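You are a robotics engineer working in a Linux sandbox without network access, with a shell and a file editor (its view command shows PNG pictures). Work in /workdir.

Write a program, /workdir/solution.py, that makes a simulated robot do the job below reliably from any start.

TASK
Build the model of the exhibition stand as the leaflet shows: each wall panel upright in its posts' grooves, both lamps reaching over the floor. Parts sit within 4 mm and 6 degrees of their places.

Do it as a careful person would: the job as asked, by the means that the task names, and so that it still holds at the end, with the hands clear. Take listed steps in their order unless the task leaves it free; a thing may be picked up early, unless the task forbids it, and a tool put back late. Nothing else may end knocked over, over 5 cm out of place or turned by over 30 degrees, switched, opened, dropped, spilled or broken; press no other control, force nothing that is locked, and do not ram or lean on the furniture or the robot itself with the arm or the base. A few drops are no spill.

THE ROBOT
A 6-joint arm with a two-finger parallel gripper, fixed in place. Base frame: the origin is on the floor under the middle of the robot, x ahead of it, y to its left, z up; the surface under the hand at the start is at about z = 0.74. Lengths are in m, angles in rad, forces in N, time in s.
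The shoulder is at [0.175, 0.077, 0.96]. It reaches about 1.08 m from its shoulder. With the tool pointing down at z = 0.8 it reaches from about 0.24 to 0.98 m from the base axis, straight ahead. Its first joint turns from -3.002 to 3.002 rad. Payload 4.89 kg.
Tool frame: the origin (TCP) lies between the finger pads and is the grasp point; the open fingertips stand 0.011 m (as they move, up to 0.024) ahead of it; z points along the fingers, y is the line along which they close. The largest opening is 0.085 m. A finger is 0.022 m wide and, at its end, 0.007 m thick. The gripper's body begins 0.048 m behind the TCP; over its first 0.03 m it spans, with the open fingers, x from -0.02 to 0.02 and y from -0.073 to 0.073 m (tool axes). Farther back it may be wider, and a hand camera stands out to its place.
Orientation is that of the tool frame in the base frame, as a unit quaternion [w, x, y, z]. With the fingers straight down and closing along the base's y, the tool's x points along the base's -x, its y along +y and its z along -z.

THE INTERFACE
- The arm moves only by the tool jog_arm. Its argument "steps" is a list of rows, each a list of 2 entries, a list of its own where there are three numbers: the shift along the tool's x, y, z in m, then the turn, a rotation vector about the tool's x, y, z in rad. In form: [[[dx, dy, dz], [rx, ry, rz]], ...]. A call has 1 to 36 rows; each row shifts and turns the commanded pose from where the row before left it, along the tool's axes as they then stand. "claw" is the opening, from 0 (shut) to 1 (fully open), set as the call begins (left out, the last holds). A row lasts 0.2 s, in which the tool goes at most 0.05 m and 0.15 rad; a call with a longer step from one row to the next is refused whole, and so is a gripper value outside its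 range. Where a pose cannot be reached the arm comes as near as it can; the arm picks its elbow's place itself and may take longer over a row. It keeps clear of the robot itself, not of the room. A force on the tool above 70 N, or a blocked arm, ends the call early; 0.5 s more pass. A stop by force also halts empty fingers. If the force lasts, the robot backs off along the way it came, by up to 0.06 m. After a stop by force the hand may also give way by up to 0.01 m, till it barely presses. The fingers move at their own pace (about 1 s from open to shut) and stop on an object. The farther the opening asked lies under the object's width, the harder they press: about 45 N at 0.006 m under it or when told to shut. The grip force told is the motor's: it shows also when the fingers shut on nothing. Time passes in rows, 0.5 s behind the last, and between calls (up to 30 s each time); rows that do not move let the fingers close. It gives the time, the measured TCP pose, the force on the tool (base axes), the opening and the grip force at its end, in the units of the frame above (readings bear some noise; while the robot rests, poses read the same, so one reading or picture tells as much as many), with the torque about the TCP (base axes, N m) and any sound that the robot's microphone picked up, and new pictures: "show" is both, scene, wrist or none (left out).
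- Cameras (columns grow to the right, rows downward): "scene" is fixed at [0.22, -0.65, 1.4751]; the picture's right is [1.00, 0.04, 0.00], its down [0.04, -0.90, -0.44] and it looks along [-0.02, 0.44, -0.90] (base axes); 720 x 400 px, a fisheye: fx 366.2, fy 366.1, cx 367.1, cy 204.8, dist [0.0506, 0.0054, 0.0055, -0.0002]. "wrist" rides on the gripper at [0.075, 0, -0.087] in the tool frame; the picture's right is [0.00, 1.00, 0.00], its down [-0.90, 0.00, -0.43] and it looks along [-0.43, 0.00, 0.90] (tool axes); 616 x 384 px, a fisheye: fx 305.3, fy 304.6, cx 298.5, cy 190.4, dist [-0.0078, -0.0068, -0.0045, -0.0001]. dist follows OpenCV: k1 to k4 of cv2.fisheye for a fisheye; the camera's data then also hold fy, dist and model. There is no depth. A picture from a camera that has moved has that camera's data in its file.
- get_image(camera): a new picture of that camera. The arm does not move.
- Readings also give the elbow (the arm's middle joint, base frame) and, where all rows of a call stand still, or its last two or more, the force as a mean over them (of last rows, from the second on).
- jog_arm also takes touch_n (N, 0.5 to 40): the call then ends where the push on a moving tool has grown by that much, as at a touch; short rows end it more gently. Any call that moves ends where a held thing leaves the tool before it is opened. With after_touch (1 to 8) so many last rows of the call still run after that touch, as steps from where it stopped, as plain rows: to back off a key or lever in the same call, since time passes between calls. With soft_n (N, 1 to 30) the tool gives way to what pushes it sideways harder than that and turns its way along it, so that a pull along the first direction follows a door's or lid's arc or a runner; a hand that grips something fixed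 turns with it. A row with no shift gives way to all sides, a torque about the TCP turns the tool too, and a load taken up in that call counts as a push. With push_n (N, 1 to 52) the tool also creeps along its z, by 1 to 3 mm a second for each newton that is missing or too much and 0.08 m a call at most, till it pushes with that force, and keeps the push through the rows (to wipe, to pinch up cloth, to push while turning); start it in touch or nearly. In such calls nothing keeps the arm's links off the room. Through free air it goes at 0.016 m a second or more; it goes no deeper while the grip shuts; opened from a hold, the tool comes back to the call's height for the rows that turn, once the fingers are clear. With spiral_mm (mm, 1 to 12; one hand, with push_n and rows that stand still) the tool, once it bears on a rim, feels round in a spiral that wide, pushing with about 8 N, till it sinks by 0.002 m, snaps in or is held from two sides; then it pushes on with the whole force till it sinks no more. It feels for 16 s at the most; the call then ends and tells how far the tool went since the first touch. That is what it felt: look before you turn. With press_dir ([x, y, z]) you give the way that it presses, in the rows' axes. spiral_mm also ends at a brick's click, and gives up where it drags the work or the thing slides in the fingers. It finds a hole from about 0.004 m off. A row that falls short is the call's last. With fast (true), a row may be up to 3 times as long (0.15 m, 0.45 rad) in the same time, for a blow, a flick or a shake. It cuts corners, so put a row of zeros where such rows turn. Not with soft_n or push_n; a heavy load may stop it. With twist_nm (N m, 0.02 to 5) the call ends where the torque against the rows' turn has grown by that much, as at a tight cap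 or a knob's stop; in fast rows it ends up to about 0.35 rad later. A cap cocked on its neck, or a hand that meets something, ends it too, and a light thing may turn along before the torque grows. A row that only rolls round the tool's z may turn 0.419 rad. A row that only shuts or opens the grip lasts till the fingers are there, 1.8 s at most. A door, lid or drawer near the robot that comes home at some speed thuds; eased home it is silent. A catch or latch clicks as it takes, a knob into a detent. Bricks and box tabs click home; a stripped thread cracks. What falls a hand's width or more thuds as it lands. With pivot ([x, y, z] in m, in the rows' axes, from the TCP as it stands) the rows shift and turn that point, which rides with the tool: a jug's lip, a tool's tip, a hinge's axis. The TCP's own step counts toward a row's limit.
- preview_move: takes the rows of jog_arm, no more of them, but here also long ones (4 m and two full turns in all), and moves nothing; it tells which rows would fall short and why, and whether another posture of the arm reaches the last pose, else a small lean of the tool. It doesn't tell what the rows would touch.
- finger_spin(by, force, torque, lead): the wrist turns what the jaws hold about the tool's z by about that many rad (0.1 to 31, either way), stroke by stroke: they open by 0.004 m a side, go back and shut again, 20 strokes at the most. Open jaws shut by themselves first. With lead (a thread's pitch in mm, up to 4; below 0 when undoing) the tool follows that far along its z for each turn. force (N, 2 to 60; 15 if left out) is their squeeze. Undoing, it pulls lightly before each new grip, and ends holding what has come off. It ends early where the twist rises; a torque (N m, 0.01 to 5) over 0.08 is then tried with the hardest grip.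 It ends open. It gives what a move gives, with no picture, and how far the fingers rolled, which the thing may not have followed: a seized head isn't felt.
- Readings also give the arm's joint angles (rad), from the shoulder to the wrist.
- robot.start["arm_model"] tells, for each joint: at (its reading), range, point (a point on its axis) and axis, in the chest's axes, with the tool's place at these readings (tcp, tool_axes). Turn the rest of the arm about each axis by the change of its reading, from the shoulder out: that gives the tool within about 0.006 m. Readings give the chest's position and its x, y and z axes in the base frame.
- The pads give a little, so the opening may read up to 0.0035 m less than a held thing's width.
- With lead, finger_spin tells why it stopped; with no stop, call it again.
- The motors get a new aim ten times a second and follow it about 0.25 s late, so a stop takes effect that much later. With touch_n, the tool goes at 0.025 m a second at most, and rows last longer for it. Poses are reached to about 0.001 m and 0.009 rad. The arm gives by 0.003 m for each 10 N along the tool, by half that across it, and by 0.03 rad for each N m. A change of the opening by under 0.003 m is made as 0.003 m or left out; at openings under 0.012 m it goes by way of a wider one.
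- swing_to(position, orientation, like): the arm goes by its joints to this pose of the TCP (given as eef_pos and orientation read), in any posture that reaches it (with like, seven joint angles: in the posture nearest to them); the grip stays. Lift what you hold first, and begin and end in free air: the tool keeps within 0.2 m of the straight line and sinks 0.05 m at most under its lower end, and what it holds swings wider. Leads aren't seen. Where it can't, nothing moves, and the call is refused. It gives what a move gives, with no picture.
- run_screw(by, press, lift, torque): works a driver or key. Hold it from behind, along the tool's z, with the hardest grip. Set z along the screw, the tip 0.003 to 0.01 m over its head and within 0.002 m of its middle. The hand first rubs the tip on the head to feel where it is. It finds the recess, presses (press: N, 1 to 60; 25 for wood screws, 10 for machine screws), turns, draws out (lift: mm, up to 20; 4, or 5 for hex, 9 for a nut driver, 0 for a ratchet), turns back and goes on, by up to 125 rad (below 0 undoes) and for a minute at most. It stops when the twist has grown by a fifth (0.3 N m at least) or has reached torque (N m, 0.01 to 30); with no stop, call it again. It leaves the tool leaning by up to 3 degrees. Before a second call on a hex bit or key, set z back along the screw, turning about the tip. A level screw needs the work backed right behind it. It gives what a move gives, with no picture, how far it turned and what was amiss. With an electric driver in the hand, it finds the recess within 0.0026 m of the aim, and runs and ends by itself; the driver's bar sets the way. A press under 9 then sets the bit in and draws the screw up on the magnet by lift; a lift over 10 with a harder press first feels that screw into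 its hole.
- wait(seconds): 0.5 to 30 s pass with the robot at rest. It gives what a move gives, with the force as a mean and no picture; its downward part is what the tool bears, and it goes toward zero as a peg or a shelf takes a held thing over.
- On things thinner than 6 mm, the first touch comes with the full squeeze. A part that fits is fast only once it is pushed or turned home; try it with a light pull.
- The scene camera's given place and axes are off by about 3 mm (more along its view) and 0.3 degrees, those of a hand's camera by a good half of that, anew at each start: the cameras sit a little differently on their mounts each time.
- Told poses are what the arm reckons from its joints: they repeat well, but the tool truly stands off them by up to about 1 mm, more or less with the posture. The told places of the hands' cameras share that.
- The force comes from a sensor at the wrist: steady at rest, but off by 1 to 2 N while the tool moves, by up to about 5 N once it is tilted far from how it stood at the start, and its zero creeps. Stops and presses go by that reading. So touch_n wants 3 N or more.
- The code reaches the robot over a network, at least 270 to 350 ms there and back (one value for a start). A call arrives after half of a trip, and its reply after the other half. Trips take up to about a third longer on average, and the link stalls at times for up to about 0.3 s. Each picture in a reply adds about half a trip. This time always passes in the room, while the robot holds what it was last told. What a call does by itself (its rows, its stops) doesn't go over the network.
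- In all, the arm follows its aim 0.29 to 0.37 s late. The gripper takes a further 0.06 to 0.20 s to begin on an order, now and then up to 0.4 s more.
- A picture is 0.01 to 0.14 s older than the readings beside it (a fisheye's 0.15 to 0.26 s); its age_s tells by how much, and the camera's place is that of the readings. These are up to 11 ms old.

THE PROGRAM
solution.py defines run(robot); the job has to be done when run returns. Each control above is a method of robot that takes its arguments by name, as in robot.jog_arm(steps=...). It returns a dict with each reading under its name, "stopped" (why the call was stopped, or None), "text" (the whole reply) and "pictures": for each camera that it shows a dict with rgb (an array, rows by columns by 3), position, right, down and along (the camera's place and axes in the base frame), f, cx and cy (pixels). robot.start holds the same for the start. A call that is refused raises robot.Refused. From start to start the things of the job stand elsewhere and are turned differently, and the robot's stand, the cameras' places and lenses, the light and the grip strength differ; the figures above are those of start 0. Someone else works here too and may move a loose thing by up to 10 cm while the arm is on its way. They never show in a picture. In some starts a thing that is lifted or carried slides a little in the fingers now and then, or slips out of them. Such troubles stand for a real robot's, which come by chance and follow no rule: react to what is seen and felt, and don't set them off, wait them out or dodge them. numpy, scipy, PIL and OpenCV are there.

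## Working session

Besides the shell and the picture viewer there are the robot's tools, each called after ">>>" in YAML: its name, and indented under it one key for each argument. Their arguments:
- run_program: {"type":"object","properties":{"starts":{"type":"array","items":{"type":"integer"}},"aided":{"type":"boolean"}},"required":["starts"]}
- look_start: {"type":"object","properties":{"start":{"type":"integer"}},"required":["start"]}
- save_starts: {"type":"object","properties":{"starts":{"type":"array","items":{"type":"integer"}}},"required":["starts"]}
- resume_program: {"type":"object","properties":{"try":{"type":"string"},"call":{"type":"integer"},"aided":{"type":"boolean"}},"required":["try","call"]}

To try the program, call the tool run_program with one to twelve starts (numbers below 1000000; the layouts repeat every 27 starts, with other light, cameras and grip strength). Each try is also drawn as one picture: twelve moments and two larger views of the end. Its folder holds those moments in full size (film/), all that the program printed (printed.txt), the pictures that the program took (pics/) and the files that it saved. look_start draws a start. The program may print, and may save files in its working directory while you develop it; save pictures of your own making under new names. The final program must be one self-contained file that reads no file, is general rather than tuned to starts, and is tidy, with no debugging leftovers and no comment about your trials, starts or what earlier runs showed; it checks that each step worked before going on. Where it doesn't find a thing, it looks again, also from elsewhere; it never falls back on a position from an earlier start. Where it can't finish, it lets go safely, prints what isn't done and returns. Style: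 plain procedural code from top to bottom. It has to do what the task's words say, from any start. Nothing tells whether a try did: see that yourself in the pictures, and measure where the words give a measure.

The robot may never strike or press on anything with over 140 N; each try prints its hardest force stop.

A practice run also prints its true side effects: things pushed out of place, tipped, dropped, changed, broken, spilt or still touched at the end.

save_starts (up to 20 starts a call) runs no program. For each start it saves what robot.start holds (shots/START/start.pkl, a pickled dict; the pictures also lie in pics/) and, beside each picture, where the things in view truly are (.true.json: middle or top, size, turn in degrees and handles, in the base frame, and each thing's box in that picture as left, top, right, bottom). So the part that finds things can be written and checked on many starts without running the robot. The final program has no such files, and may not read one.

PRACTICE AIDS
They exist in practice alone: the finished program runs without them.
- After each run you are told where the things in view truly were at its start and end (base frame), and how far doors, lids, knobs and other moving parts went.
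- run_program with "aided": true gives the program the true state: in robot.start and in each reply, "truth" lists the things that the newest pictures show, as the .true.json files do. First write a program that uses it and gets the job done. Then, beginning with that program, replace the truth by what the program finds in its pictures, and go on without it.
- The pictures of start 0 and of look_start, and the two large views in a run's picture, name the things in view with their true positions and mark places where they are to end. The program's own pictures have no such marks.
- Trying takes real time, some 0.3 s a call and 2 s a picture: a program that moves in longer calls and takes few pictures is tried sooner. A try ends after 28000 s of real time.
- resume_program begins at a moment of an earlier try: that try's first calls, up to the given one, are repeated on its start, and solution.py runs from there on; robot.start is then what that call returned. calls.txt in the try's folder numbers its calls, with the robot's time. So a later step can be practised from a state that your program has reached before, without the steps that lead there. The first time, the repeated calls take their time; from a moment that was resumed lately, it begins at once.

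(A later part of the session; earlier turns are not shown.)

>>> run_program:
  starts: [200,201,202,203,204,205,207,208,209]
  aided: true

```text
start 200: the program ran to its end; ended at 328 s after 90 calls; force stops 0; side effects: none; picture: runs/020_start200/film.png
truly, at the start (base frame, m): model floor middle [0.525, 0.555, 0.754], turned -49.0 degrees; grooved post middle [0.704, 0.378, 0.821], turned -45.0 degrees; grooved post middle [0.739, 0.343, 0.821], turned -45.0 degrees; grooved post middle [0.739, 0.414, 0.821], turned -45.0 degrees; grooved post middle [0.774, 0.378, 0.821], turned -45.0 degrees; grooved post middle [0.774, 0.449, 0.821], turned -45.0 degrees; grooved post middle [0.81, 0.414, 0.821], turned -45.0 degrees; white wall panel middle [0.242, 0.694, 0.804], turned -45.0 degrees; orange wall panel middle [0.284, 0.737, 0.804], turned -45.0 degrees; teal wall panel middle [0.327, 0.779, 0.804], turned -45.0 degrees; purple wall panel middle [0.366, 0.819, 0.804], turned -45.0 degrees; model counter middle [0.87, 0.497, 0.766], turned -40.0 degrees; model plinth middle [0.764, 0.119, 0.765], turned 95.0 degrees; model tower middle [0.757, 0.213, 0.778], turned 110.0 degrees; model table middle [0.865, 0.145, 0.769], turned 168.0 degrees; fascia beam middle [0.542, 0.312, 0.751], turned 135.0 degrees
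truly, at the end (base frame, m): model floor middle [0.525, 0.555, 0.754], turned -49.0 degrees; grooved post middle [0.704, 0.378, 0.821], turned -45.0 degrees; grooved post middle [0.739, 0.343, 0.821], turned -45.0 degrees; grooved post middle [0.739, 0.414, 0.821], turned -45.0 degrees; grooved post middle [0.774, 0.378, 0.821], turned -45.0 degrees; grooved post middle [0.774, 0.449, 0.821], turned -45.0 degrees; grooved post middle [0.81, 0.414, 0.821], turned -45.0 degrees; white wall panel middle [0.242, 0.694, 0.804], turned -45.0 degrees; orange wall panel middle [0.284, 0.737, 0.804], turned -45.0 degrees; teal wall panel middle [0.327, 0.779, 0.804], turned -45.0 degrees; purple wall panel middle [0.366, 0.819, 0.804], turned -45.0 degrees; model counter middle [0.87, 0.497, 0.766], turned -40.0 degrees; model plinth middle [0.493, 0.646, 0.787], turned 41.0 degrees; model tower middle [0.608, 0.514, 0.8], turned -139.0 degrees; model table middle [0.469, 0.566, 0.791], turned -55.0 degrees; fascia beam middle [0.542, 0.312, 0.751], turned 135.0 degrees
27.28    0.  ]', 0.046)
[34]   confirm tower 1 0.94 [-0.2   0.36 -0.52] [-0.23 -0.34 -0.14]
[38]   took 28.1 [0.   0.52 1.08] [ 0.2 -0.   0. ]
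[41]   hold 0.78 [-0.33  0.42  0.38] [-0.13 -0.04  0.05]
[41]   floor True 0.93 [-0.1   0.3  -0.05] [0.07 0.1  0.05]
[46]   steer 4 [-0.24  0.54  0.36] [ 0.41 -0.11 -0.16]
[47]   POKE tower True [-0.24  0.54 -0.44] [ 0.41 -0.11 -0.16] [0.6, 0.8, -0.2]
[49]   floor True 0.93 [-0.12 -0.09  0.1 ] [-0.08 -0.02  0.01]
[49]   confirm tower 1 0.94 [-0.13 -0.04  0.05] [-0.16 -0.08 -0.06]
[49] ===== table 315 s
[50]   plan (0.2, '[-0.    0.   58.95] [  0. 180.   0.]', 0.052)
[51]   confirm table 1 0.79 [ 0.05 -0.53 -0.04] [-0.16 -0.29 -4.7 ]
[55]   took 33.7 [0.57 0.   0.98] [ 0.   -0.19  0.  ]
[58]   hold 0.8 [0.04 0.4  0.44] [-0.06 -0.21 -0.  ]
[58]   floor True 0.96 [-0.16 -0.42 -0.09] [-0.04  0.03  0.02]
[60]   steer 1 [-0.15  0.39  0.39] [ 0.22 -0.08 -0.25]
[61]   POKE table True [ 0.56  0.64 -0.51] [ 0.29 -0.23 -0.25] [0.5, 0.5, 0.0]
[63]   floor True 0.95 [ 0.21  0.13 -0.03] [ 0.03 -0.04  0.02]
[63]   confirm table 1 0.85 [ 0.2   0.07 -1.1 ] [-0.07 -0.01  1.98]
[63] ===== counter 360 s
[64]   plan (2.1, '[ 0.    2.98 59.18] [116.4  116.4  -20.53]', 0.082)
[65]   confirm counter 1 0.47 [ 0.96 -2.06 -2.33] [ 0.42 -0.16 -0.32]
[68]   confirm counter 3 0.62 [ 0.45 -0.42 -0.51] [-0.53 -0.3  -0.06]
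[69]   confirm counter 1 0.24 [ 2.29 -8.64 -4.25] [-0.94 -0.03 -0.95]
[72]   confirm counter 3 0.62 [ 0.2  -0.98 -0.85] [-0.47 -0.25 -0.2 ]
[72]   TROUBLE in build_in the counter was not where it had been
[72] ===== counter 395 s
[73]   plan (2.1, '[ 0.    2.98 59.18] [116.4  116.4  -20.53]', 0.082)
[74]   confirm counter 1 0.28 [ 1.81 -6.62 -3.94] [-0.14 -0.29 -2.36]
[77]   confirm counter 3 0.6 [ 0.08 -0.36 -0.33] [-0.49 -0.11 -0.13]
[78]   confirm counter 1 0.23 [ 0.88 -2.95 -0.66] [-0.22 -0.14 -3.28]
[81]   confirm counter 3 0.61 [ 0.11 -0.17 -0.  ] [-0.58 -0.17 -0.12]
[81]   TROUBLE in build_in the counter was not where it had been
[81] ===== counter 429 s
[82]   plan (2.1, '[ 0.    2.98 59.18] [116.4  116.4  -20.53]', 0.082)
[83]   confirm counter 1 0.39 [ 1.3  -4.5  -3.55] [-0.92 -0.35 -1.35]
[86]   confirm counter 3 0.62 [ 0.33 -0.55 -0.49] [-0.48 -0.3  -0.17]
[87]   confirm counter 1 0.3 [ 0.8  -0.82 -0.55] [ 0.43 -0.21  0.75]
[90]   confirm counter 3 0.65 [ 0.49 -0.36 -0.35] [-0.64 -0.3   0.13]
[90]   TROUBLE in build_in the counter was not where it had been






























[90] FAILED counter gave up 463

start 201: the program ran to its end; ended at 894 s after 340 calls; force stops 0; side effects: none; picture: runs/020_start201/film.png
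truly, at the start (base frame, m): model floor middle [0.561, 0.52, 0.754], turned 141.0 degrees; grooved post middle [0.704, 0.378, 0.821], turned -45.0 degrees; grooved post middle [0.739, 0.343, 0.821], turned -45.0 degrees; grooved post middle [0.739, 0.414, 0.821], turned -45.0 degrees; grooved post middle [0.774, 0.378, 0.821], turned -45.0 degrees; grooved post middle [0.774, 0.449, 0.821], turned -45.0 degrees; grooved post middle [0.81, 0.414, 0.821], turned -45.0 degrees; white wall panel middle [0.242, 0.694, 0.804], turned -45.0 degrees; orange wall panel middle [0.284, 0.737, 0.804], turned -45.0 degrees; teal wall panel middle [0.327, 0.779, 0.804], turned -45.0 degrees; purple wall panel middle [0.366, 0.819, 0.804], turned -45.0 degrees; model counter middle [0.623, 0.211, 0.766], turned 24.0 degrees; model plinth middle [0.716, 0.2, 0.765], turned -117.0 degrees; model tower middle [0.862, 0.214, 0.778], turned -33.0 degrees; model table middle [0.873, 0.345, 0.769], turned 45.0 degrees; fascia beam middle [0.408, 0.413, 0.751], turned -51.0 degrees
truly, at the end (base frame, m): model floor middle [0.561, 0.52, 0.754], turned 141.0 degrees; grooved post middle [0.539, 0.42, 0.823], turned 51.0 degrees; grooved post middle [0.467, 0.477, 0.823], turned 51.0 degrees; grooved post middle [0.611, 0.362, 0.823], turned -39.0 degrees; grooved post middle [0.396, 0.534, 0.823], turned -39.0 degrees; grooved post middle [0.726, 0.506, 0.823], turned -39.0 degrees; grooved post middle [0.511, 0.678, 0.823], turned -39.0 degrees; white wall panel middle [0.503, 0.449, 0.828], turned 142.0 degrees; orange wall panel middle [0.431, 0.506, 0.828], turned 141.0 degrees; teal wall panel middle [0.575, 0.391, 0.828], turned 141.0 degrees; purple wall panel middle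 [0.668, 0.433, 0.828], turned -129.0 degrees; model counter middle [0.534, 0.599, 0.788], turned -39.0 degrees; model plinth middle [0.609, 0.436, 0.787], turned -128.0 degrees; model tower middle [0.472, 0.546, 0.8], turned 51.0 degrees; model table middle [0.618, 0.519, 0.791], turned 33.0 degrees; fascia beam middle [0.618, 0.592, 0.9], turned 141.0 degrees
]   hold 0.86 [-0.23  0.35  0.25] [ 0.02 -0.09  0.04]
[282]   floor True 0.91 [ 0.17 -0.31  0.3 ] [ 0.05 -0.03 -0.05]
[282]   seat [ 0.03 -0.08  0.  ] [0. 0. 0.]
[284]   steer 1 [ 0.2  -0.49  1.22] [ 0.1   0.34 -0.02]
[286]   hold 0.82 [-0.07  0.    0.22] [-0.01  0.03 -0.01]
[289]   POKE purple panel True [ 0.78 -0.15 -0.88] [ 0.04  0.2  -0.01] [1.3, 1.2, 5.6]
[291]   floor True 0.83 [-0.35  0.01  0.27] [-0.01 -0.01 -0.02]
[291]   confirm purple panel 1 0.84 [ 1.46 -0.07 -0.54] [ 0.01 -0.05  0.07]
[291] ===== lamp 1166 s
[292]   plan (3.4, '[ 0.    1.47 33.78] [124.72 124.72  -5.45]', 0.04)
[293]   confirm lamp 1 0.92 [0.65 0.07 0.34] [-0.16  0.22  0.19]
[297]   took 22.4 [-0.   -0.26  0.02] [ 0.37 -0.   -0.  ]
[300]   hold 0.74 [-0.13  0.26  0.12] [-0.06 -0.34  0.1 ]
[300]   floor True 0.92 [ 0.05  0.66 -0.76] [-0.08 -0.02 -0.  ]
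[300]   seat [-0.01  0.05  0.  ] [0. 0. 0.]
[305]   steer 4 [ 0.75  0.23 -0.78] [0.44 0.39 0.08]
[306]   POKE lamp True [ 0.4  -0.25  0.33] [0.39 0.28 0.08] [0.5, -0.4, 0.5]
[308]   floor True 0.89 [0.24 0.03 0.18] [ 0.02 -0.   -0.02]
[308]   confirm lamp 1 0.91 [ 0.06 -0.01  0.26] [-0.02  0.03 -0.07]
[308] ===== lamp 1220 s
[309]   plan (5.8, '[ 0.    8.42 31.58] [110.4  110.4  -29.58]', 0.04)
[310]   confirm lamp 1 0.87 [ 0.41 -0.86 -0.02] [-0.43  0.04  0.51]
[314]   took 22.4 [-0.   -0.18 -0.13] [-0.16  0.    0.  ]
[317]   hold 0.89 [-0.89  0.28  0.84] [ 0.   -0.12  0.01]
[317]   floor True 0.89 [ 0.03 -0.29 -0.8 ] [ 0.06 -0.    0.06]
[317]   seat [-0.15  0.2  -0.  ] [0. 0. 0.]
[322]   steer 4 [ 0.93 -0.04 -0.1 ] [-0.19 -0.3   0.  ]
[323]   POKE lamp True [ 0.29 -0.38 -0.02] [-0.65 -0.23 -0.12] [2.4, -3.2, 0.6]
[325]   floor True 0.94 [-0.34  0.35  0.06] [-0.01  0.04  0.03]
[325]   confirm lamp 1 0.84 [ 0.21 -0.19  0.08] [-0.78 -0.18 -0.05]
[325] ===== beam 1276 s
[326]   plan (1.3, '[60.   -0.   32.16] [-180.    0.    0.]', 0.028)
[327]   confirm beam 1 0.93 [ 0.24 -0.6   0.61] [0.01 0.4  0.03]
[331]   took 9.9 [ 0.52 -0.    0.59] [-0.   -0.13  0.  ]
[334]   hold 0.7 [-0.38  0.44 -0.47] [ 0.   -0.01  0.16]
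[334]   floor True 0.87 [-0.51 -0.1   0.43] [-0.06 -0.02 -0.07]
[334]   seat [ 0.06 -0.25 -0.  ] [0. 0. 0.]
[336]   steer 1 [ 0.5  -0.31 -0.83] [ 0.13 -0.08 -0.14]
[337]   POKE beam True [ 0.11 -0.42  0.28] [ 0.04  0.5  -0.14] [-0.6, -0.7, 6.2]
[339]   floor True 0.93 [-0.34  0.23  0.28] [-0.01  0.02 -0.07]
[339]   confirm beam 1 0.92 [ 0.57 -0.67 -0.35] [-0.05  0.48 -0.1 ]






























[340] ALL DONE 1327

start 202: the program ran to its end; ended at 622 s after 216 calls; force stops 0; side effects: none; picture: runs/020_start202/film.png
truly, at the start (base frame, m): model floor middle [0.524, 0.663, 0.754], turned 122.0 degrees; grooved post middle [0.668, 0.484, 0.821], turned -45.0 degrees; grooved post middle [0.704, 0.449, 0.821], turned -45.0 degrees; grooved post middle [0.704, 0.52, 0.821], turned -45.0 degrees; grooved post middle [0.739, 0.484, 0.821], turned -45.0 degrees; grooved post middle [0.739, 0.555, 0.821], turned -45.0 degrees; grooved post middle [0.774, 0.52, 0.821], turned -45.0 degrees; white wall panel middle [0.206, 0.8, 0.804], turned -45.0 degrees; orange wall panel middle [0.249, 0.843, 0.804], turned -45.0 degrees; teal wall panel middle [0.291, 0.885, 0.804], turned -45.0 degrees; purple wall panel middle [0.331, 0.925, 0.804], turned -45.0 degrees; model counter middle [0.779, 0.207, 0.766], turned 50.0 degrees; model plinth middle [0.569, 0.321, 0.765], turned -143.0 degrees; model tower middle [0.579, 0.392, 0.778], turned -97.0 degrees; model table middle [0.732, 0.302, 0.769], turned 3.0 degrees; fascia beam middle [0.346, 0.539, 0.751], turned 124.0 degrees
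truly, at the end (base frame, m): model floor middle [0.571, 0.723, 0.754], turned 111.0 degrees; grooved post middle [0.601, 0.875, 0.776], turned -73.0 degrees; grooved post middle [0.704, 0.449, 0.821], turned -45.0 degrees; grooved post middle [0.704, 0.52, 0.821], turned -45.0 degrees; grooved post middle [0.739, 0.484, 0.821], turned -45.0 degrees; grooved post middle [0.739, 0.555, 0.821], turned -45.0 degrees; grooved post middle [0.774, 0.52, 0.821], turned -45.0 degrees; white wall panel middle [0.206, 0.8, 0.804], turned -45.0 degrees; orange wall panel middle [0.249, 0.843, 0.804], turned -45.0 degrees; teal wall panel middle [0.291, 0.885, 0.804], turned -45.0 degrees; purple wall panel middle [0.331, 0.925, 0.804], turned -45.0 degrees; model counter middle [0.562, 0.793, 0.781], turned 121.0 degrees; model plinth middle [0.41, 0.506, 0.751], turned -15.0 degrees; model tower middle [0.415, 0.651, 0.754], turned -60.0 degrees; model table middle [0.372, 0.551, 0.756], turned 56.0 degrees; fascia beam middle [0.345, 0.538, 0.751], turned 125.0 degrees
0.16 -0.02] [ 0.   -0.    0.03]
[140]   steer 3 [0.16 0.09 0.65] [ 0.28  0.43 -0.03]
[141]   POKE post False [ 0.47  0.3  25.65] [ 0.35  0.31 -0.1 ] [0.6, -2.1, -3.1]
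[144]   hold 0.66 [-0.26  0.01  0.32] [-0.01  1.14  0.01]
[144]   floor True 0.76 [ 0.   -0.11 -0.06] [ 0.    0.   -0.05]
[148]   steer 3 [ 0.05 -0.05  0.13] [-0.2  -0.39 -0.08]
[151]   POKE post False [-0.07  0.95  7.25] [ 0.09 -0.53  0.04] [0.6, -3.1, -3.8]
[154]   hold 0.47 [-0.16  0.37  0.19] [-0.31  0.09  0.53]
[154]   floor False 0.0 [-0.    0.    0.03] [-0. -0.  0.]
[157]   confirm floor 3 0.09 [ 2.32 -2.15  0.86] [ 0.31 -1.38  0.21]
[157]   best floor 0.67 [570.2 723.1 740.3] yaw 110.7 tilt [-0.1  0. ]
[160]   hold 0.3 [ 0.09 -0.93  0.14] [ 0.02  0.37 -0.11]
[160]   floor True 0.8 [-0.    0.16  0.04] [ 0.   -0.    0.01]
[165]   steer 4 [-0.77  0.39 -1.29] [ 0.56 -0.47  0.48]
[166]   POKE post False [-0.78  0.88 22.2 ] [ 0.41 -0.44  0.47] [-0.6, -3.6, -3.8]
[169]   hold 0.25 [ 0.94 -0.86  1.  ] [-0.14 -0.2   0.17]
[169]   floor True 0.76 [ 0.   -0.2  -0.09] [-0.   -0.    0.03]
[174]   steer 4 [-0.21  0.33  0.73] [-0.6  -0.29  0.04]
[177]   POKE post True [-0.89 -0.22  2.14] [-0.42 -0.47 -0.19] [-2.6, -4.7, 4.1]
[179]   floor True 0.73 [ 2.   -0.79 -0.01] [ 0.   -0.    0.14]
[179]   confirm post 1 0.25 [-0.8   0.26 -0.94] [0.03 0.15 0.63]
[182]   confirm post 3 0.21 [ 3.41 -2.68  3.39] [-1.37 -1.59  0.18]
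[182]   best post 0.16 [627.2 945.7 740.7] yaw -145.9 tilt [-0.  0.]
[190]   best post 0.14 [  -9.  1143.9  740.1] yaw -159.4 tilt [-0. -0.]
[190]   TROUBLE in build_in the post is not to be seen
[190] ===== post 722 s
[191]   plan (6.2, '[ -0.    -2.68 143.55] [-90.73  90.73  52.38]', 0.033)
[192]   confirm post 1 0.29 [-0.13 -0.9  -0.24] [ 0.15  0.05 -0.38]
[195]   confirm post 3 0.2 [ 4.61 -0.87  3.38] [-0.72 -2.47 -1.45]
[195]   best post 0.14 [755.5 788.2 739.3] yaw -21.0 tilt [-0.  0.]
[203]   best post 0.22 [982.4  86.2 739.7] yaw 137.0 tilt [-0.1 -0.1]
[203]   TROUBLE in build_in the post is not to be seen
[203] ===== post 805 s
[204]   plan (6.2, '[ -0.    -2.68 143.55] [-90.73  90.73  52.38]', 0.033)
[205]   confirm post 1 0.22 [-1.71 -5.48 -1.  ] [0.34 0.55 4.12]
[208]   confirm post 3 0.23 [ 3.96 -2.23  3.44] [-1.12 -1.54  0.3 ]
[208]   best post 0.13 [755.2 787.7 739.3] yaw -23.3 tilt [-0.  0.]
[216]   best post 0.17 [723.3 802.6 741. ] yaw 4.6 tilt [-0.  0.]
[216]   TROUBLE in build_in the post is not to be seen






























[216] FAILED post gave up 884

start 203: the program ran to its end; ended at 775 s after 279 calls; force stops 0; side effects: none; picture: runs/020_start203/film.png
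truly, at the start (base frame, m): model floor middle [0.532, 0.538, 0.754], turned -53.0 degrees; grooved post middle [0.704, 0.378, 0.821], turned -45.0 degrees; grooved post middle [0.739, 0.343, 0.821], turned -45.0 degrees; grooved post middle [0.739, 0.414, 0.821], turned -45.0 degrees; grooved post middle [0.774, 0.378, 0.821], turned -45.0 degrees; grooved post middle [0.774, 0.449, 0.821], turned -45.0 degrees; grooved post middle [0.81, 0.414, 0.821], turned -45.0 degrees; white wall panel middle [0.242, 0.694, 0.804], turned -45.0 degrees; orange wall panel middle [0.284, 0.737, 0.804], turned -45.0 degrees; teal wall panel middle [0.327, 0.779, 0.804], turned -45.0 degrees; purple wall panel middle [0.366, 0.819, 0.804], turned -45.0 degrees; model counter middle [0.712, 0.236, 0.766], turned -149.0 degrees; model plinth middle [0.61, 0.266, 0.765], turned 156.0 degrees; model tower middle [0.826, 0.497, 0.778], turned 103.0 degrees; model table middle [0.611, 0.2, 0.769], turned -45.0 degrees; fascia beam middle [0.375, 0.444, 0.751], turned -47.0 degrees
truly, at the end (base frame, m): model floor middle [0.532, 0.538, 0.754], turned -53.0 degrees; grooved post middle [0.688, 0.483, 0.823], turned -144.0 degrees; grooved post middle [0.376, 0.594, 0.823], turned 126.0 degrees; grooved post middle [0.633, 0.556, 0.823], turned -53.0 degrees; grooved post middle [0.54, 0.373, 0.823], turned -143.0 degrees; grooved post middle [0.523, 0.704, 0.823], turned -53.0 degrees; grooved post middle [0.578, 0.63, 0.823], turned -53.0 degrees; white wall panel middle [0.605, 0.594, 0.828], turned -53.0 degrees; orange wall panel middle [0.66, 0.52, 0.828], turned 127.0 degrees; teal wall panel middle [0.551, 0.667, 0.828], turned -53.0 degrees; purple wall panel middle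 [0.449, 0.649, 0.828], turned -143.0 degrees; model counter middle [0.537, 0.456, 0.788], turned 126.0 degrees; model plinth middle [0.506, 0.631, 0.787], turned -53.0 degrees; model tower middle [0.61, 0.491, 0.8], turned 127.0 degrees; model table middle [0.477, 0.554, 0.791], turned -95.0 degrees; fascia beam middle [0.375, 0.444, 0.751], turned -47.0 degrees

[226]   plan (0.3, '[ -0.     0.   106.07] [  0. 180.   0.]', 0.021)
[227]   confirm orange panel 1 0.94 [ 0.86 -0.35 -0.47] [-0.34 -0.08  0.34]
[231]   took 2.9 [0.   0.   0.83] [ 0.   -0.03  0.  ]
[234]   hold 0.95 [0.38 0.33 6.62] [ 0.06 -0.38 -0.02]
[234]   floor True 0.93 [ 0.33 -0.55 -0.14] [-0.06  0.04  0.05]
[234]   seat [-0.36  0.51 -0.  ] [0. 0. 0.]
[236]   steer 1 [-0.33  0.29 -0.29] [0.19 0.08 0.18]
[238]   hold 0.87 [-0.35  0.01  0.42] [ 0.1  -0.27  0.06]
[241]   POKE orange panel True [-0.17  0.51 -0.32] [ 0.09 -0.44  0.27] [0.7, -1.4, 6.5]
[243]   floor True 0.88 [-0.1   0.6   0.32] [ 0.02 -0.06  0.11]
[243]   confirm orange panel 1 0.82 [-0.8   0.62 -0.17] [-0.06 -0.06  0.26]
[243] ===== purple panel 1025 s
[244]   plan (0.2, '[-35.     0.   106.07] [  0. 180.   0.]', 0.021)
[245]   confirm purple panel 1 0.94 [ 0.59 -0.04 -0.74] [-0.1  -0.03  0.11]
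[249]   took 2.9 [-0.4   0.    0.22] [0.   0.06 0.  ]
[252]   hold 0.91 [-0.11  0.38  0.44] [ 0.05 -0.04  0.02]
[252]   floor True 0.89 [0.42 0.16 0.08] [ 0.1   0.   -0.06]
[252]   seat [ 0.05  0.32 -0.  ] [0. 0. 0.]
[257]   steer 4 [-0.01 -0.02  0.38] [-0.14 -0.06  0.15]
[259]   hold 0.93 [-0.02 -0.01  0.41] [ 0.03  0.27 -0.04]
[262]   POKE purple panel True [-0.31  0.18 -1.2 ] [-0.17  0.2   0.18] [-0.8, -1.0, 5.9]
[264]   floor True 0.81 [ 0.01  0.4  -0.03] [-0.    0.01 -0.02]
[264]   confirm purple panel 1 0.84 [ 0.05 -0.01 -0.28] [0.01 0.01 0.28]
[264] ===== lamp 1130 s
[265]   plan (3.5, '[-0.   -4.36 33.27] [-119.27  119.27   15.7 ]', 0.04)
[266]   confirm lamp 1 0.94 [-1.19  0.85 -0.12] [-0.18  0.03 -0.17]
[270]   took 22.3 [-0.   -0.92 -1.18] [-0.18  0.    0.  ]
[273]   hold 0.75 [-0.33  0.33 -0.71] [ 0.07  0.15 -0.03]
[273]   floor True 0.84 [-0.15  0.28 -0.03] [-0.02 -0.02 -0.04]
[273]   seat [-0.07 -0.45 -0.  ] [0. 0. 0.]
[276]   steer 2 [ 0.3   0.16 -0.12] [0.61 0.04 0.29]
[277]   POKE lamp True [ 0.02 -0.08 -0.31] [0.74 0.1  0.41] [-0.7, 0.0, 5.3]
[279]   floor True 0.82 [ 0.19 -0.11  0.11] [-0.01 -0.03  0.03]
[279]   confirm lamp 1 0.83 [-0.14  0.07 -0.72] [-0.26 -0.08 -0.04]
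[279] ===== lamp 1186 s
[279]   plan None
[279]   TROUBLE in build_in there is no way to bring the lamp to its place
[279] ===== lamp 1186 s
[279]   plan None
[279]   TROUBLE in build_in there is no way to bring the lamp to its place
[279] ===== lamp 1186 s
[279]   plan None
[279]   TROUBLE in build_in there is no way to bring the lamp to its place






























[279] FAILED lamp gave up 1186

start 204: the program ran to its end; ended at 862 s after 324 calls; force stops 0; side effects: none; picture: runs/020_start204/film.png
truly, at the start (base frame, m): model floor middle [0.449, 0.577, 0.754], turned -47.0 degrees; grooved post middle [0.598, 0.414, 0.821], turned -45.0 degrees; grooved post middle [0.633, 0.378, 0.821], turned -45.0 degrees; grooved post middle [0.633, 0.449, 0.821], turned -45.0 degrees; grooved post middle [0.668, 0.414, 0.821], turned -45.0 degrees; grooved post middle [0.668, 0.484, 0.821], turned -45.0 degrees; grooved post middle [0.704, 0.449, 0.821], turned -45.0 degrees; white wall panel middle [0.136, 0.73, 0.804], turned -45.0 degrees; orange wall panel middle [0.178, 0.772, 0.804], turned -45.0 degrees; teal wall panel middle [0.221, 0.815, 0.804], turned -45.0 degrees; purple wall panel middle [0.26, 0.854, 0.804], turned -45.0 degrees; model counter middle [0.525, 0.33, 0.766], turned 91.0 degrees; model plinth middle [0.73, 0.346, 0.765], turned -64.0 degrees; model tower middle [0.78, 0.493, 0.778], turned 136.0 degrees; model table middle [0.864, 0.548, 0.769], turned -41.0 degrees; fascia beam middle [0.283, 0.501, 0.751], turned -40.0 degrees
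truly, at the end (base frame, m): model floor middle [0.449, 0.577, 0.754], turned -47.0 degrees; grooved post middle [0.61, 0.538, 0.823], turned 42.0 degrees; grooved post middle [0.475, 0.413, 0.823], turned 43.0 degrees; grooved post middle [0.548, 0.606, 0.823], turned -47.0 degrees; grooved post middle [0.288, 0.616, 0.823], turned -47.0 degrees; grooved post middle [0.423, 0.741, 0.823], turned -47.0 degrees; grooved post middle [0.485, 0.674, 0.823], turned -47.0 degrees; white wall panel middle [0.516, 0.641, 0.828], turned -47.0 degrees; orange wall panel middle [0.579, 0.573, 0.828], turned 133.0 degrees; teal wall panel middle [0.454, 0.707, 0.828], turned -48.0 degrees; purple wall panel middle [0.356, 0.679, 0.828], turned -137.0 degrees; model counter middle [0.464, 0.495, 0.788], turned -47.0 degrees; model plinth middle [0.414, 0.667, 0.787], turned -47.0 degrees; model tower middle [0.532, 0.538, 0.8], turned -47.0 degrees; model table middle [0.392, 0.586, 0.791], turned -26.0 degrees; fascia beam middle [0.381, 0.515, 0.9], turned 133.0 degrees
]   hold 0.86 [-0.17  0.36  0.32] [0.   0.37 0.12]
[270]   floor True 0.88 [-0.91 -0.49  0.32] [-0.06 -0.01 -0.22]
[270]   seat [ 0.14 -0.01  0.  ] [0. 0. 0.]
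[272]   steer 1 [-0.17 -0.08 -0.07] [-0.02 -0.22 -0.1 ]
[274]   hold 0.91 [0.24 0.02 0.34] [ 0.    0.74 -0.01]
[277]   POKE purple panel True [ 0.54 -0.21 -2.05] [-0.01 -0.97 -0.09] [-3.6, -4.0, 4.3]
[279]   floor True 0.87 [ 0.35  0.07 -0.15] [-0.   -0.03  0.07]
[279]   confirm purple panel 1 0.91 [-0.62  0.12 -0.07] [-0.01  0.05 -0.11]
[279] ===== lamp 1117 s
[280]   plan (2.0, '[-0.   -0.   33.84] [-127.28  127.28    0.  ]', 0.04)
[281]   confirm lamp 1 0.92 [-0.36  1.11 -0.93] [ 0.13  0.07 -0.2 ]
[285]   took 22.4 [-0.   -0.55  1.89] [ 0. -0.  0.]
[288]   hold 0.74 [-0.62  0.34  0.51] [ 0.02 -0.08  0.12]
[288]   floor True 0.84 [ 0.05 -0.06 -0.09] [0.02 0.01 0.28]
[288]   seat [-0.65 -0.   -0.  ] [0. 0. 0.]
[292]   steer 3 [-0.   -0.29 -0.35] [-0.04 -0.64 -0.08]
[293]   POKE lamp True [-0.06  0.36 -1.15] [ 0.1  -0.58 -0.08] [0.7, 0.7, 3.4]
[295]   floor True 0.82 [ 0.   -0.16  0.37] [-0.02 -0.03 -0.22]
[295]   confirm lamp 1 0.8 [-0.7   0.41 -0.79] [0.25 0.18 0.15]
[295] ===== lamp 1176 s
[296]   plan (2.0, '[-0.   -0.   33.84] [-127.28  127.28    0.  ]', 0.04)
[297]   confirm lamp 1 0.88 [ 0.26  0.66 -0.62] [ 0.41 -0.28 -0.37]
[301]   took 22.4 [0.   1.33 1.64] [ 0.08 -0.    0.  ]
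[304]   hold 0.59 [-0.58  0.32  0.47] [-0.06 -0.29 -0.  ]
[304]   floor True 0.74 [-0.27  0.02 -0.34] [ 0.01  0.03 -0.03]
[304]   seat [-0.48 -0.   -0.  ] [0. 0. 0.]
[306]   steer 1 [-0.16 -0.04 -0.47] [ 0.11 -0.01 -0.07]
[307]   POKE lamp True [-0.24  0.41 -1.47] [ 0.17 -0.15 -0.07] [0.5, -0.5, 2.5]
[309]   floor True 0.83 [-0.01 -0.07 -0.12] [-0.02 -0.04 -0.14]
[309]   confirm lamp 1 0.83 [-0.63  0.27 -1.04] [-0.23 -0.05 -0.07]
[309] ===== beam 1237 s
[310]   plan (1.1, '[-60.     0.    32.16] [  0. 180.   0.]', 0.028)
[311]   confirm beam 1 0.9 [-0.46  0.18  0.53] [-0.05 -0.57 -0.17]
[315]   took 10.0 [-0.29  0.    0.56] [ 0.   -0.21  0.  ]
[318]   hold 0.82 [ 0.14  0.2  -0.31] [-0.    0.17  0.13]
[318]   floor True 0.71 [-0.71  0.24  0.34] [ 0.02 -0.02  0.11]
[318]   seat [-0.01  0.13 -0.  ] [0. 0. 0.]
[320]   steer 1 [-0.56 -0.43 -0.18] [ 0.06 -0.23 -0.27]
[321]   POKE beam True [-0.42 -0.76 -0.17] [ 0.11 -0.34 -0.27] [0.3, 0.3, -0.6]
[323]   floor True 0.91 [-0.16  0.33  0.05] [-0.    0.02 -0.  ]
[323]   confirm beam 1 0.89 [-0.26 -0.22 -0.71] [ 0.07 -0.43 -0.14]






























[324] ALL DONE 1287

start 205: the program ran to its end; ended at 136 s after 34 calls; force stops 0; side effects: none; picture: runs/020_start205/film.png
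truly, at the start (base frame, m): model floor middle [0.692, -0.348, 0.754], turned 45.0 degrees; grooved post middle [0.52, -0.491, 0.821], turned -135.0 degrees; grooved post middle [0.484, -0.527, 0.821], turned -135.0 degrees; grooved post middle [0.555, -0.527, 0.821], turned -135.0 degrees; grooved post middle [0.52, -0.562, 0.821], turned -135.0 degrees; grooved post middle [0.591, -0.562, 0.821], turned -135.0 degrees; grooved post middle [0.555, -0.597, 0.821], turned -135.0 degrees; white wall panel middle [0.836, -0.029, 0.804], turned -135.0 degrees; orange wall panel middle [0.878, -0.072, 0.804], turned -135.0 degrees; teal wall panel middle [0.921, -0.114, 0.804], turned -135.0 degrees; purple wall panel middle [0.96, -0.154, 0.804], turned -135.0 degrees; model counter middle [0.622, -0.592, 0.766], turned -116.0 degrees; model plinth middle [0.373, -0.456, 0.765], turned 167.0 degrees; model tower middle [0.443, -0.71, 0.778], turned -45.0 degrees; model table middle [0.476, -0.421, 0.769], turned 38.0 degrees; fascia beam middle [0.635, -0.134, 0.751], turned 38.0 degrees
truly, at the end (base frame, m): model floor middle [0.692, -0.348, 0.754], turned 45.0 degrees; grooved post middle [0.52, -0.491, 0.821], turned -135.0 degrees; grooved post middle [0.484, -0.527, 0.821], turned -135.0 degrees; grooved post middle [0.555, -0.527, 0.821], turned -135.0 degrees; grooved post middle [0.52, -0.562, 0.821], turned -135.0 degrees; grooved post middle [0.591, -0.562, 0.821], turned -135.0 degrees; grooved post middle [0.555, -0.597, 0.821], turned -135.0 degrees; white wall panel middle [0.836, -0.029, 0.804], turned -135.0 degrees; orange wall panel middle [0.878, -0.072, 0.804], turned -135.0 degrees; teal wall panel middle [0.921, -0.114, 0.804], turned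 -135.0 degrees; purple wall panel middle [0.96, -0.154, 0.804], turned -135.0 degrees; model counter middle [0.622, -0.592, 0.766], turned -116.0 degrees; model plinth middle [0.373, -0.456, 0.765], turned 167.0 degrees; model tower middle [0.443, -0.71, 0.778], turned -45.0 degrees; model table middle [0.476, -0.421, 0.769], turned 38.0 degrees; fascia beam middle [0.635, -0.134, 0.751], turned 38.0 degrees
[2]   best floor 0.8 [ 691.9 -349.5  738.7] yaw 45.2 tilt [0.  0.1]
[10]   best floor 0.77 [ 691.8 -349.4  738.3] yaw 45.2 tilt [0.  0.1]
[18]   calibrate 15 [ 691.5 -348.2  740.4] yaw 45.2 tilt [-0.  0.] [ 0.29 -0.36 -2.45] [-0.05  0.06  0.04]
[18]   best leaflet 0.55 [ 798.9 -488.9  736.2] yaw -133.7 tilt [ 0.1 -0. ]
[18]   best post rack 0.52 [ 537.8 -544.9  739.7] yaw -135.0 tilt [0. 0.]
[18]   best panel rack 0.42 [897.7 -91.8 740.1] yaw -135.0 tilt [ 0.1 -0. ]
[18]   nearby 0.42 [897.7 -91.8 740.1] yaw -134.9 tilt [ 0.1 -0. ]
[18]   confirm white panel 8 0.69 [-0.49  0.16  0.46] [-1.98  0.19 -0.04]
[18]   confirm orange panel 8 0.66 [ 0.42 -0.12  0.54] [-1.83 -0.05 -0.25]
[18]   confirm teal panel 8 0.69 [ 0.05  0.28 -0.01] [-1.65 -0.09 -0.3 ]
[18]   confirm purple panel 8 0.62 [-0.26  1.21 -1.09] [ 2.53  0.03 -0.13]
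[18]   best beam 0.54 [ 635.4 -134.   739.7] yaw -141.6 tilt [-0.1 -0. ]
[18]   best counter 0.6 [ 622.3 -592.7  740.6] yaw 63.9 tilt [ 0. -0.]
[18]   best tower 0.57 [ 443.4 -710.   741.1] yaw 135.5 tilt [-0.1  0.1]
[18]   best table 0.55 [ 476.3 -421.4  740. ] yaw 91.1 tilt [-0.1  0. ]
[18]   best plinth 0.39 [ 372.5 -457.   740. ] yaw -14.5 tilt [-0.  0.]
[18]   best lamp 0.52 [ 463.5 -626.3  740.3] yaw -95.4 tilt [0. 0.]
[18]   best lamp 0.52 [ 565.3 -708.8  740.4] yaw -2.8 tilt [-0.  0.]
[18] ===== counter 200 s
[19]   plan (2.9, '[-0.   -1.51 59.57] [-122.05  122.05   10.68]', 0.082)
[21]   confirm counter 1 0.83 [ 0.1   0.56 -0.94] [-0.45 -0.17  0.07]
[24]   TROUBLE in build_in the fingers met something on their way to the counter
[24] ===== counter 237 s
[25]   plan (2.7, '[-0.   -1.51 59.57] [-122.05  122.05   10.68]', 0.082)
[26]   confirm counter 1 0.84 [-0.19  0.02 -0.18] [ 0.03  0.06 -0.13]
[29]   TROUBLE in build_in the fingers met something on their way to the counter
[29] ===== counter 247 s
[30]   plan (2.6, '[-0.   -1.51 59.57] [-122.05  122.05   10.68]', 0.082)
[31]   confirm counter 1 0.83 [-0.18  0.02 -0.13] [0.03 0.03 0.16]
[34]   TROUBLE in build_in the fingers met something on their way to the counter






























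[34] FAILED counter gave up 256

start 207: the program ran to its end; ended at 887 s after 318 calls; force stops 0; side effects: none; picture: runs/020_start207/film.png
truly, at the start (base frame, m): model floor middle [0.509, 0.613, 0.754], turned -44.0 degrees; grooved post middle [0.704, 0.449, 0.821], turned -45.0 degrees; grooved post middle [0.739, 0.414, 0.821], turned -45.0 degrees; grooved post middle [0.739, 0.484, 0.821], turned -45.0 degrees; grooved post middle [0.774, 0.449, 0.821], turned -45.0 degrees; grooved post middle [0.774, 0.52, 0.821], turned -45.0 degrees; grooved post middle [0.81, 0.484, 0.821], turned -45.0 degrees; white wall panel middle [0.242, 0.765, 0.804], turned -45.0 degrees; orange wall panel middle [0.284, 0.807, 0.804], turned -45.0 degrees; teal wall panel middle [0.327, 0.85, 0.804], turned -45.0 degrees; purple wall panel middle [0.366, 0.89, 0.804], turned -45.0 degrees; model counter middle [0.842, 0.365, 0.766], turned -97.0 degrees; model plinth middle [0.525, 0.354, 0.765], turned -165.0 degrees; model tower middle [0.782, 0.61, 0.778], turned 64.0 degrees; model table middle [0.661, 0.282, 0.769], turned 18.0 degrees; fascia beam middle [0.339, 0.562, 0.751], turned -46.0 degrees
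truly, at the end (base frame, m): model floor middle [0.509, 0.613, 0.754], turned -44.0 degrees; grooved post middle [0.672, 0.584, 0.823], turned 46.0 degrees; grooved post middle [0.606, 0.648, 0.823], turned 46.0 degrees; grooved post middle [0.472, 0.775, 0.823], turned -44.0 degrees; grooved post middle [0.539, 0.711, 0.823], turned -44.0 degrees; grooved post middle [0.545, 0.451, 0.823], turned -44.0 degrees; white wall panel middle [0.572, 0.68, 0.828], turned 136.0 degrees; orange wall panel middle [0.638, 0.617, 0.828], turned 136.0 degrees; teal wall panel middle [0.505, 0.744, 0.828], turned -44.0 degrees; purple wall panel middle [0.408, 0.708, 0.828], turned -134.0 degrees; model counter middle [0.528, 0.532, 0.788], turned 136.0 degrees; model plinth middle [0.468, 0.7, 0.787], turned 137.0 degrees; model tower middle [0.594, 0.579, 0.8], turned 137.0 degrees; model table middle [0.452, 0.618, 0.791], turned -27.0 degrees; fascia beam middle [0.445, 0.546, 0.9], turned 136.0 degrees; model lamp middle [0.529, 0.7, 0.9], turned -43.0 degrees
64]   hold 0.91 [-0.26  0.5   0.7 ] [ 0.23  0.17 -0.06]
[264]   floor True 0.88 [-0.46  0.13 -1.98] [0.1  0.11 0.11]
[264]   seat [-0.02 -0.22 -0.  ] [0. 0. 0.]
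[268]   steer 3 [ 0.2  -0.49  0.2 ] [-0.    0.11  0.18]
[270]   hold 0.84 [-0.28  0.01  0.31] [-0.   -0.26 -0.01]
[273]   POKE purple panel True [-0.73 -1.04  0.1 ] [-0.22  0.2  -0.05] [0.5, -0.2, 0.5]
[275]   floor True 0.85 [ 0.34 -0.59  0.6 ] [-0.   -0.11 -0.07]
[275]   confirm purple panel 1 0.88 [-0.4  -0.4  -0.33] [ 0.04  0.05 -0.08]
[275] ===== lamp 1168 s
[276]   plan (2.1, '[-0.   -1.47 33.78] [-124.72  124.72    5.45]', 0.04)
[277]   confirm lamp 1 0.92 [-0.71  1.15  1.13] [ 0.13  0.01 -0.3 ]
[281]   took 22.5 [-0.   -0.29  0.05] [ 0.08 -0.   -0.  ]
[284]   hold 0.65 [-0.29  0.39  0.33] [ 0.05 -0.89 -0.07]
[284]   floor True 0.82 [ 0.52 -0.51  0.22] [0.09 0.01 0.05]
[284]   seat [0.22 0.64 0.  ] [0. 0. 0.]
[286]   steer 1 [-0.03 -0.14  0.68] [ 0.11  0.25 -0.05]
[287]   POKE lamp True [ 0.02 -0.16 -1.31] [ 0.32  0.16 -0.05] [0.3, -0.1, 3.5]
[289]   floor True 0.8 [-0.09  0.1  -0.31] [ 0.01 -0.01 -0.1 ]
[289]   confirm lamp 1 0.84 [ 0.18  0.78 -0.29] [-0.11 -0.32  0.02]
[289] ===== lamp 1225 s
[290]   plan (3.7, '[ 0.    1.47 33.78] [ 124.72 -124.72    5.45]', 0.04)
[291]   confirm lamp 1 0.83 [-0.25  0.67 -0.06] [-0.63 -0.28 -0.23]
[295]   took 22.5 [0.   0.2  0.97] [ 0.02 -0.    0.  ]
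[298]   hold 0.67 [-0.3   0.33 -0.  ] [-0.05 -0.53 -0.08]
[298]   floor True 0.91 [-0.12 -0.05  0.8 ] [-0.02 -0.02  0.02]
[298]   seat [0.02 0.27 0.  ] [0. 0. 0.]
[300]   steer 1 [-0.11 -0.17 -0.66] [ 0.1   0.39 -0.1 ]
[301]   POKE lamp True [ 0.2   0.35 -1.26] [ 0.16  0.24 -0.09] [0.5, -0.5, 3.0]
[303]   floor True 0.89 [-0.34  0.07 -0.01] [ 0.02  0.04 -0.01]
[303]   confirm lamp 1 0.83 [ 0.41  0.42 -0.5 ] [-0.    0.26  0.32]
[303] ===== beam 1276 s
[304]   plan (1.3, '[60.   -0.   32.16] [-180.    0.    0.]', 0.028)
[305]   confirm beam 1 0.94 [-0.04  0.   -0.36] [0.05 0.61 0.01]
[309]   took 10.0 [ 0.64 -0.    1.29] [-0.   -0.08  0.  ]
[312]   hold 0.86 [0.1  0.62 0.57] [ 0.01 -0.11 -0.07]
[312]   floor True 0.82 [-0.2   0.41 -0.15] [0.05 0.01 0.04]
[312]   seat [-0.27 -0.19  0.  ] [0. 0. 0.]
[314]   steer 1 [-0.31  0.18 -0.81] [ 0.06 -0.15 -0.05]
[315]   POKE beam True [-0.47 -0.4  -0.85] [-0.15  0.38 -0.15] [-0.3, -0.3, 6.0]
[317]   floor True 0.82 [ 0.11  0.36 -0.42] [-0.02  0.01 -0.12]
[317]   confirm beam 1 0.9 [-0.8  -0.76 -0.76] [ 0.09  0.6  -0.09]






























[318] ALL DONE 1331

start 208: the program ran to its end; ended at 907 s after 323 calls; force stops 0; side effects: none; picture: runs/020_start208/film.png
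truly, at the start (base frame, m): model floor middle [0.552, 0.539, 0.754], turned -45.0 degrees; grooved post middle [0.668, 0.343, 0.821], turned -45.0 degrees; grooved post middle [0.703, 0.308, 0.821], turned -45.0 degrees; grooved post middle [0.703, 0.379, 0.821], turned -45.0 degrees; grooved post middle [0.739, 0.343, 0.821], turned -45.0 degrees; grooved post middle [0.739, 0.414, 0.821], turned -45.0 degrees; grooved post middle [0.774, 0.379, 0.821], turned -45.0 degrees; white wall panel middle [0.206, 0.659, 0.804], turned -45.0 degrees; orange wall panel middle [0.249, 0.701, 0.804], turned -45.0 degrees; teal wall panel middle [0.291, 0.744, 0.804], turned -45.0 degrees; purple wall panel middle [0.331, 0.784, 0.804], turned -45.0 degrees; model counter middle [0.841, 0.293, 0.766], turned -75.0 degrees; model plinth middle [0.874, 0.348, 0.765], turned -31.0 degrees; model tower middle [0.906, 0.259, 0.778], turned 131.0 degrees; model table middle [0.634, 0.235, 0.769], turned -21.0 degrees; fascia beam middle [0.305, 0.45, 0.751], turned -52.0 degrees
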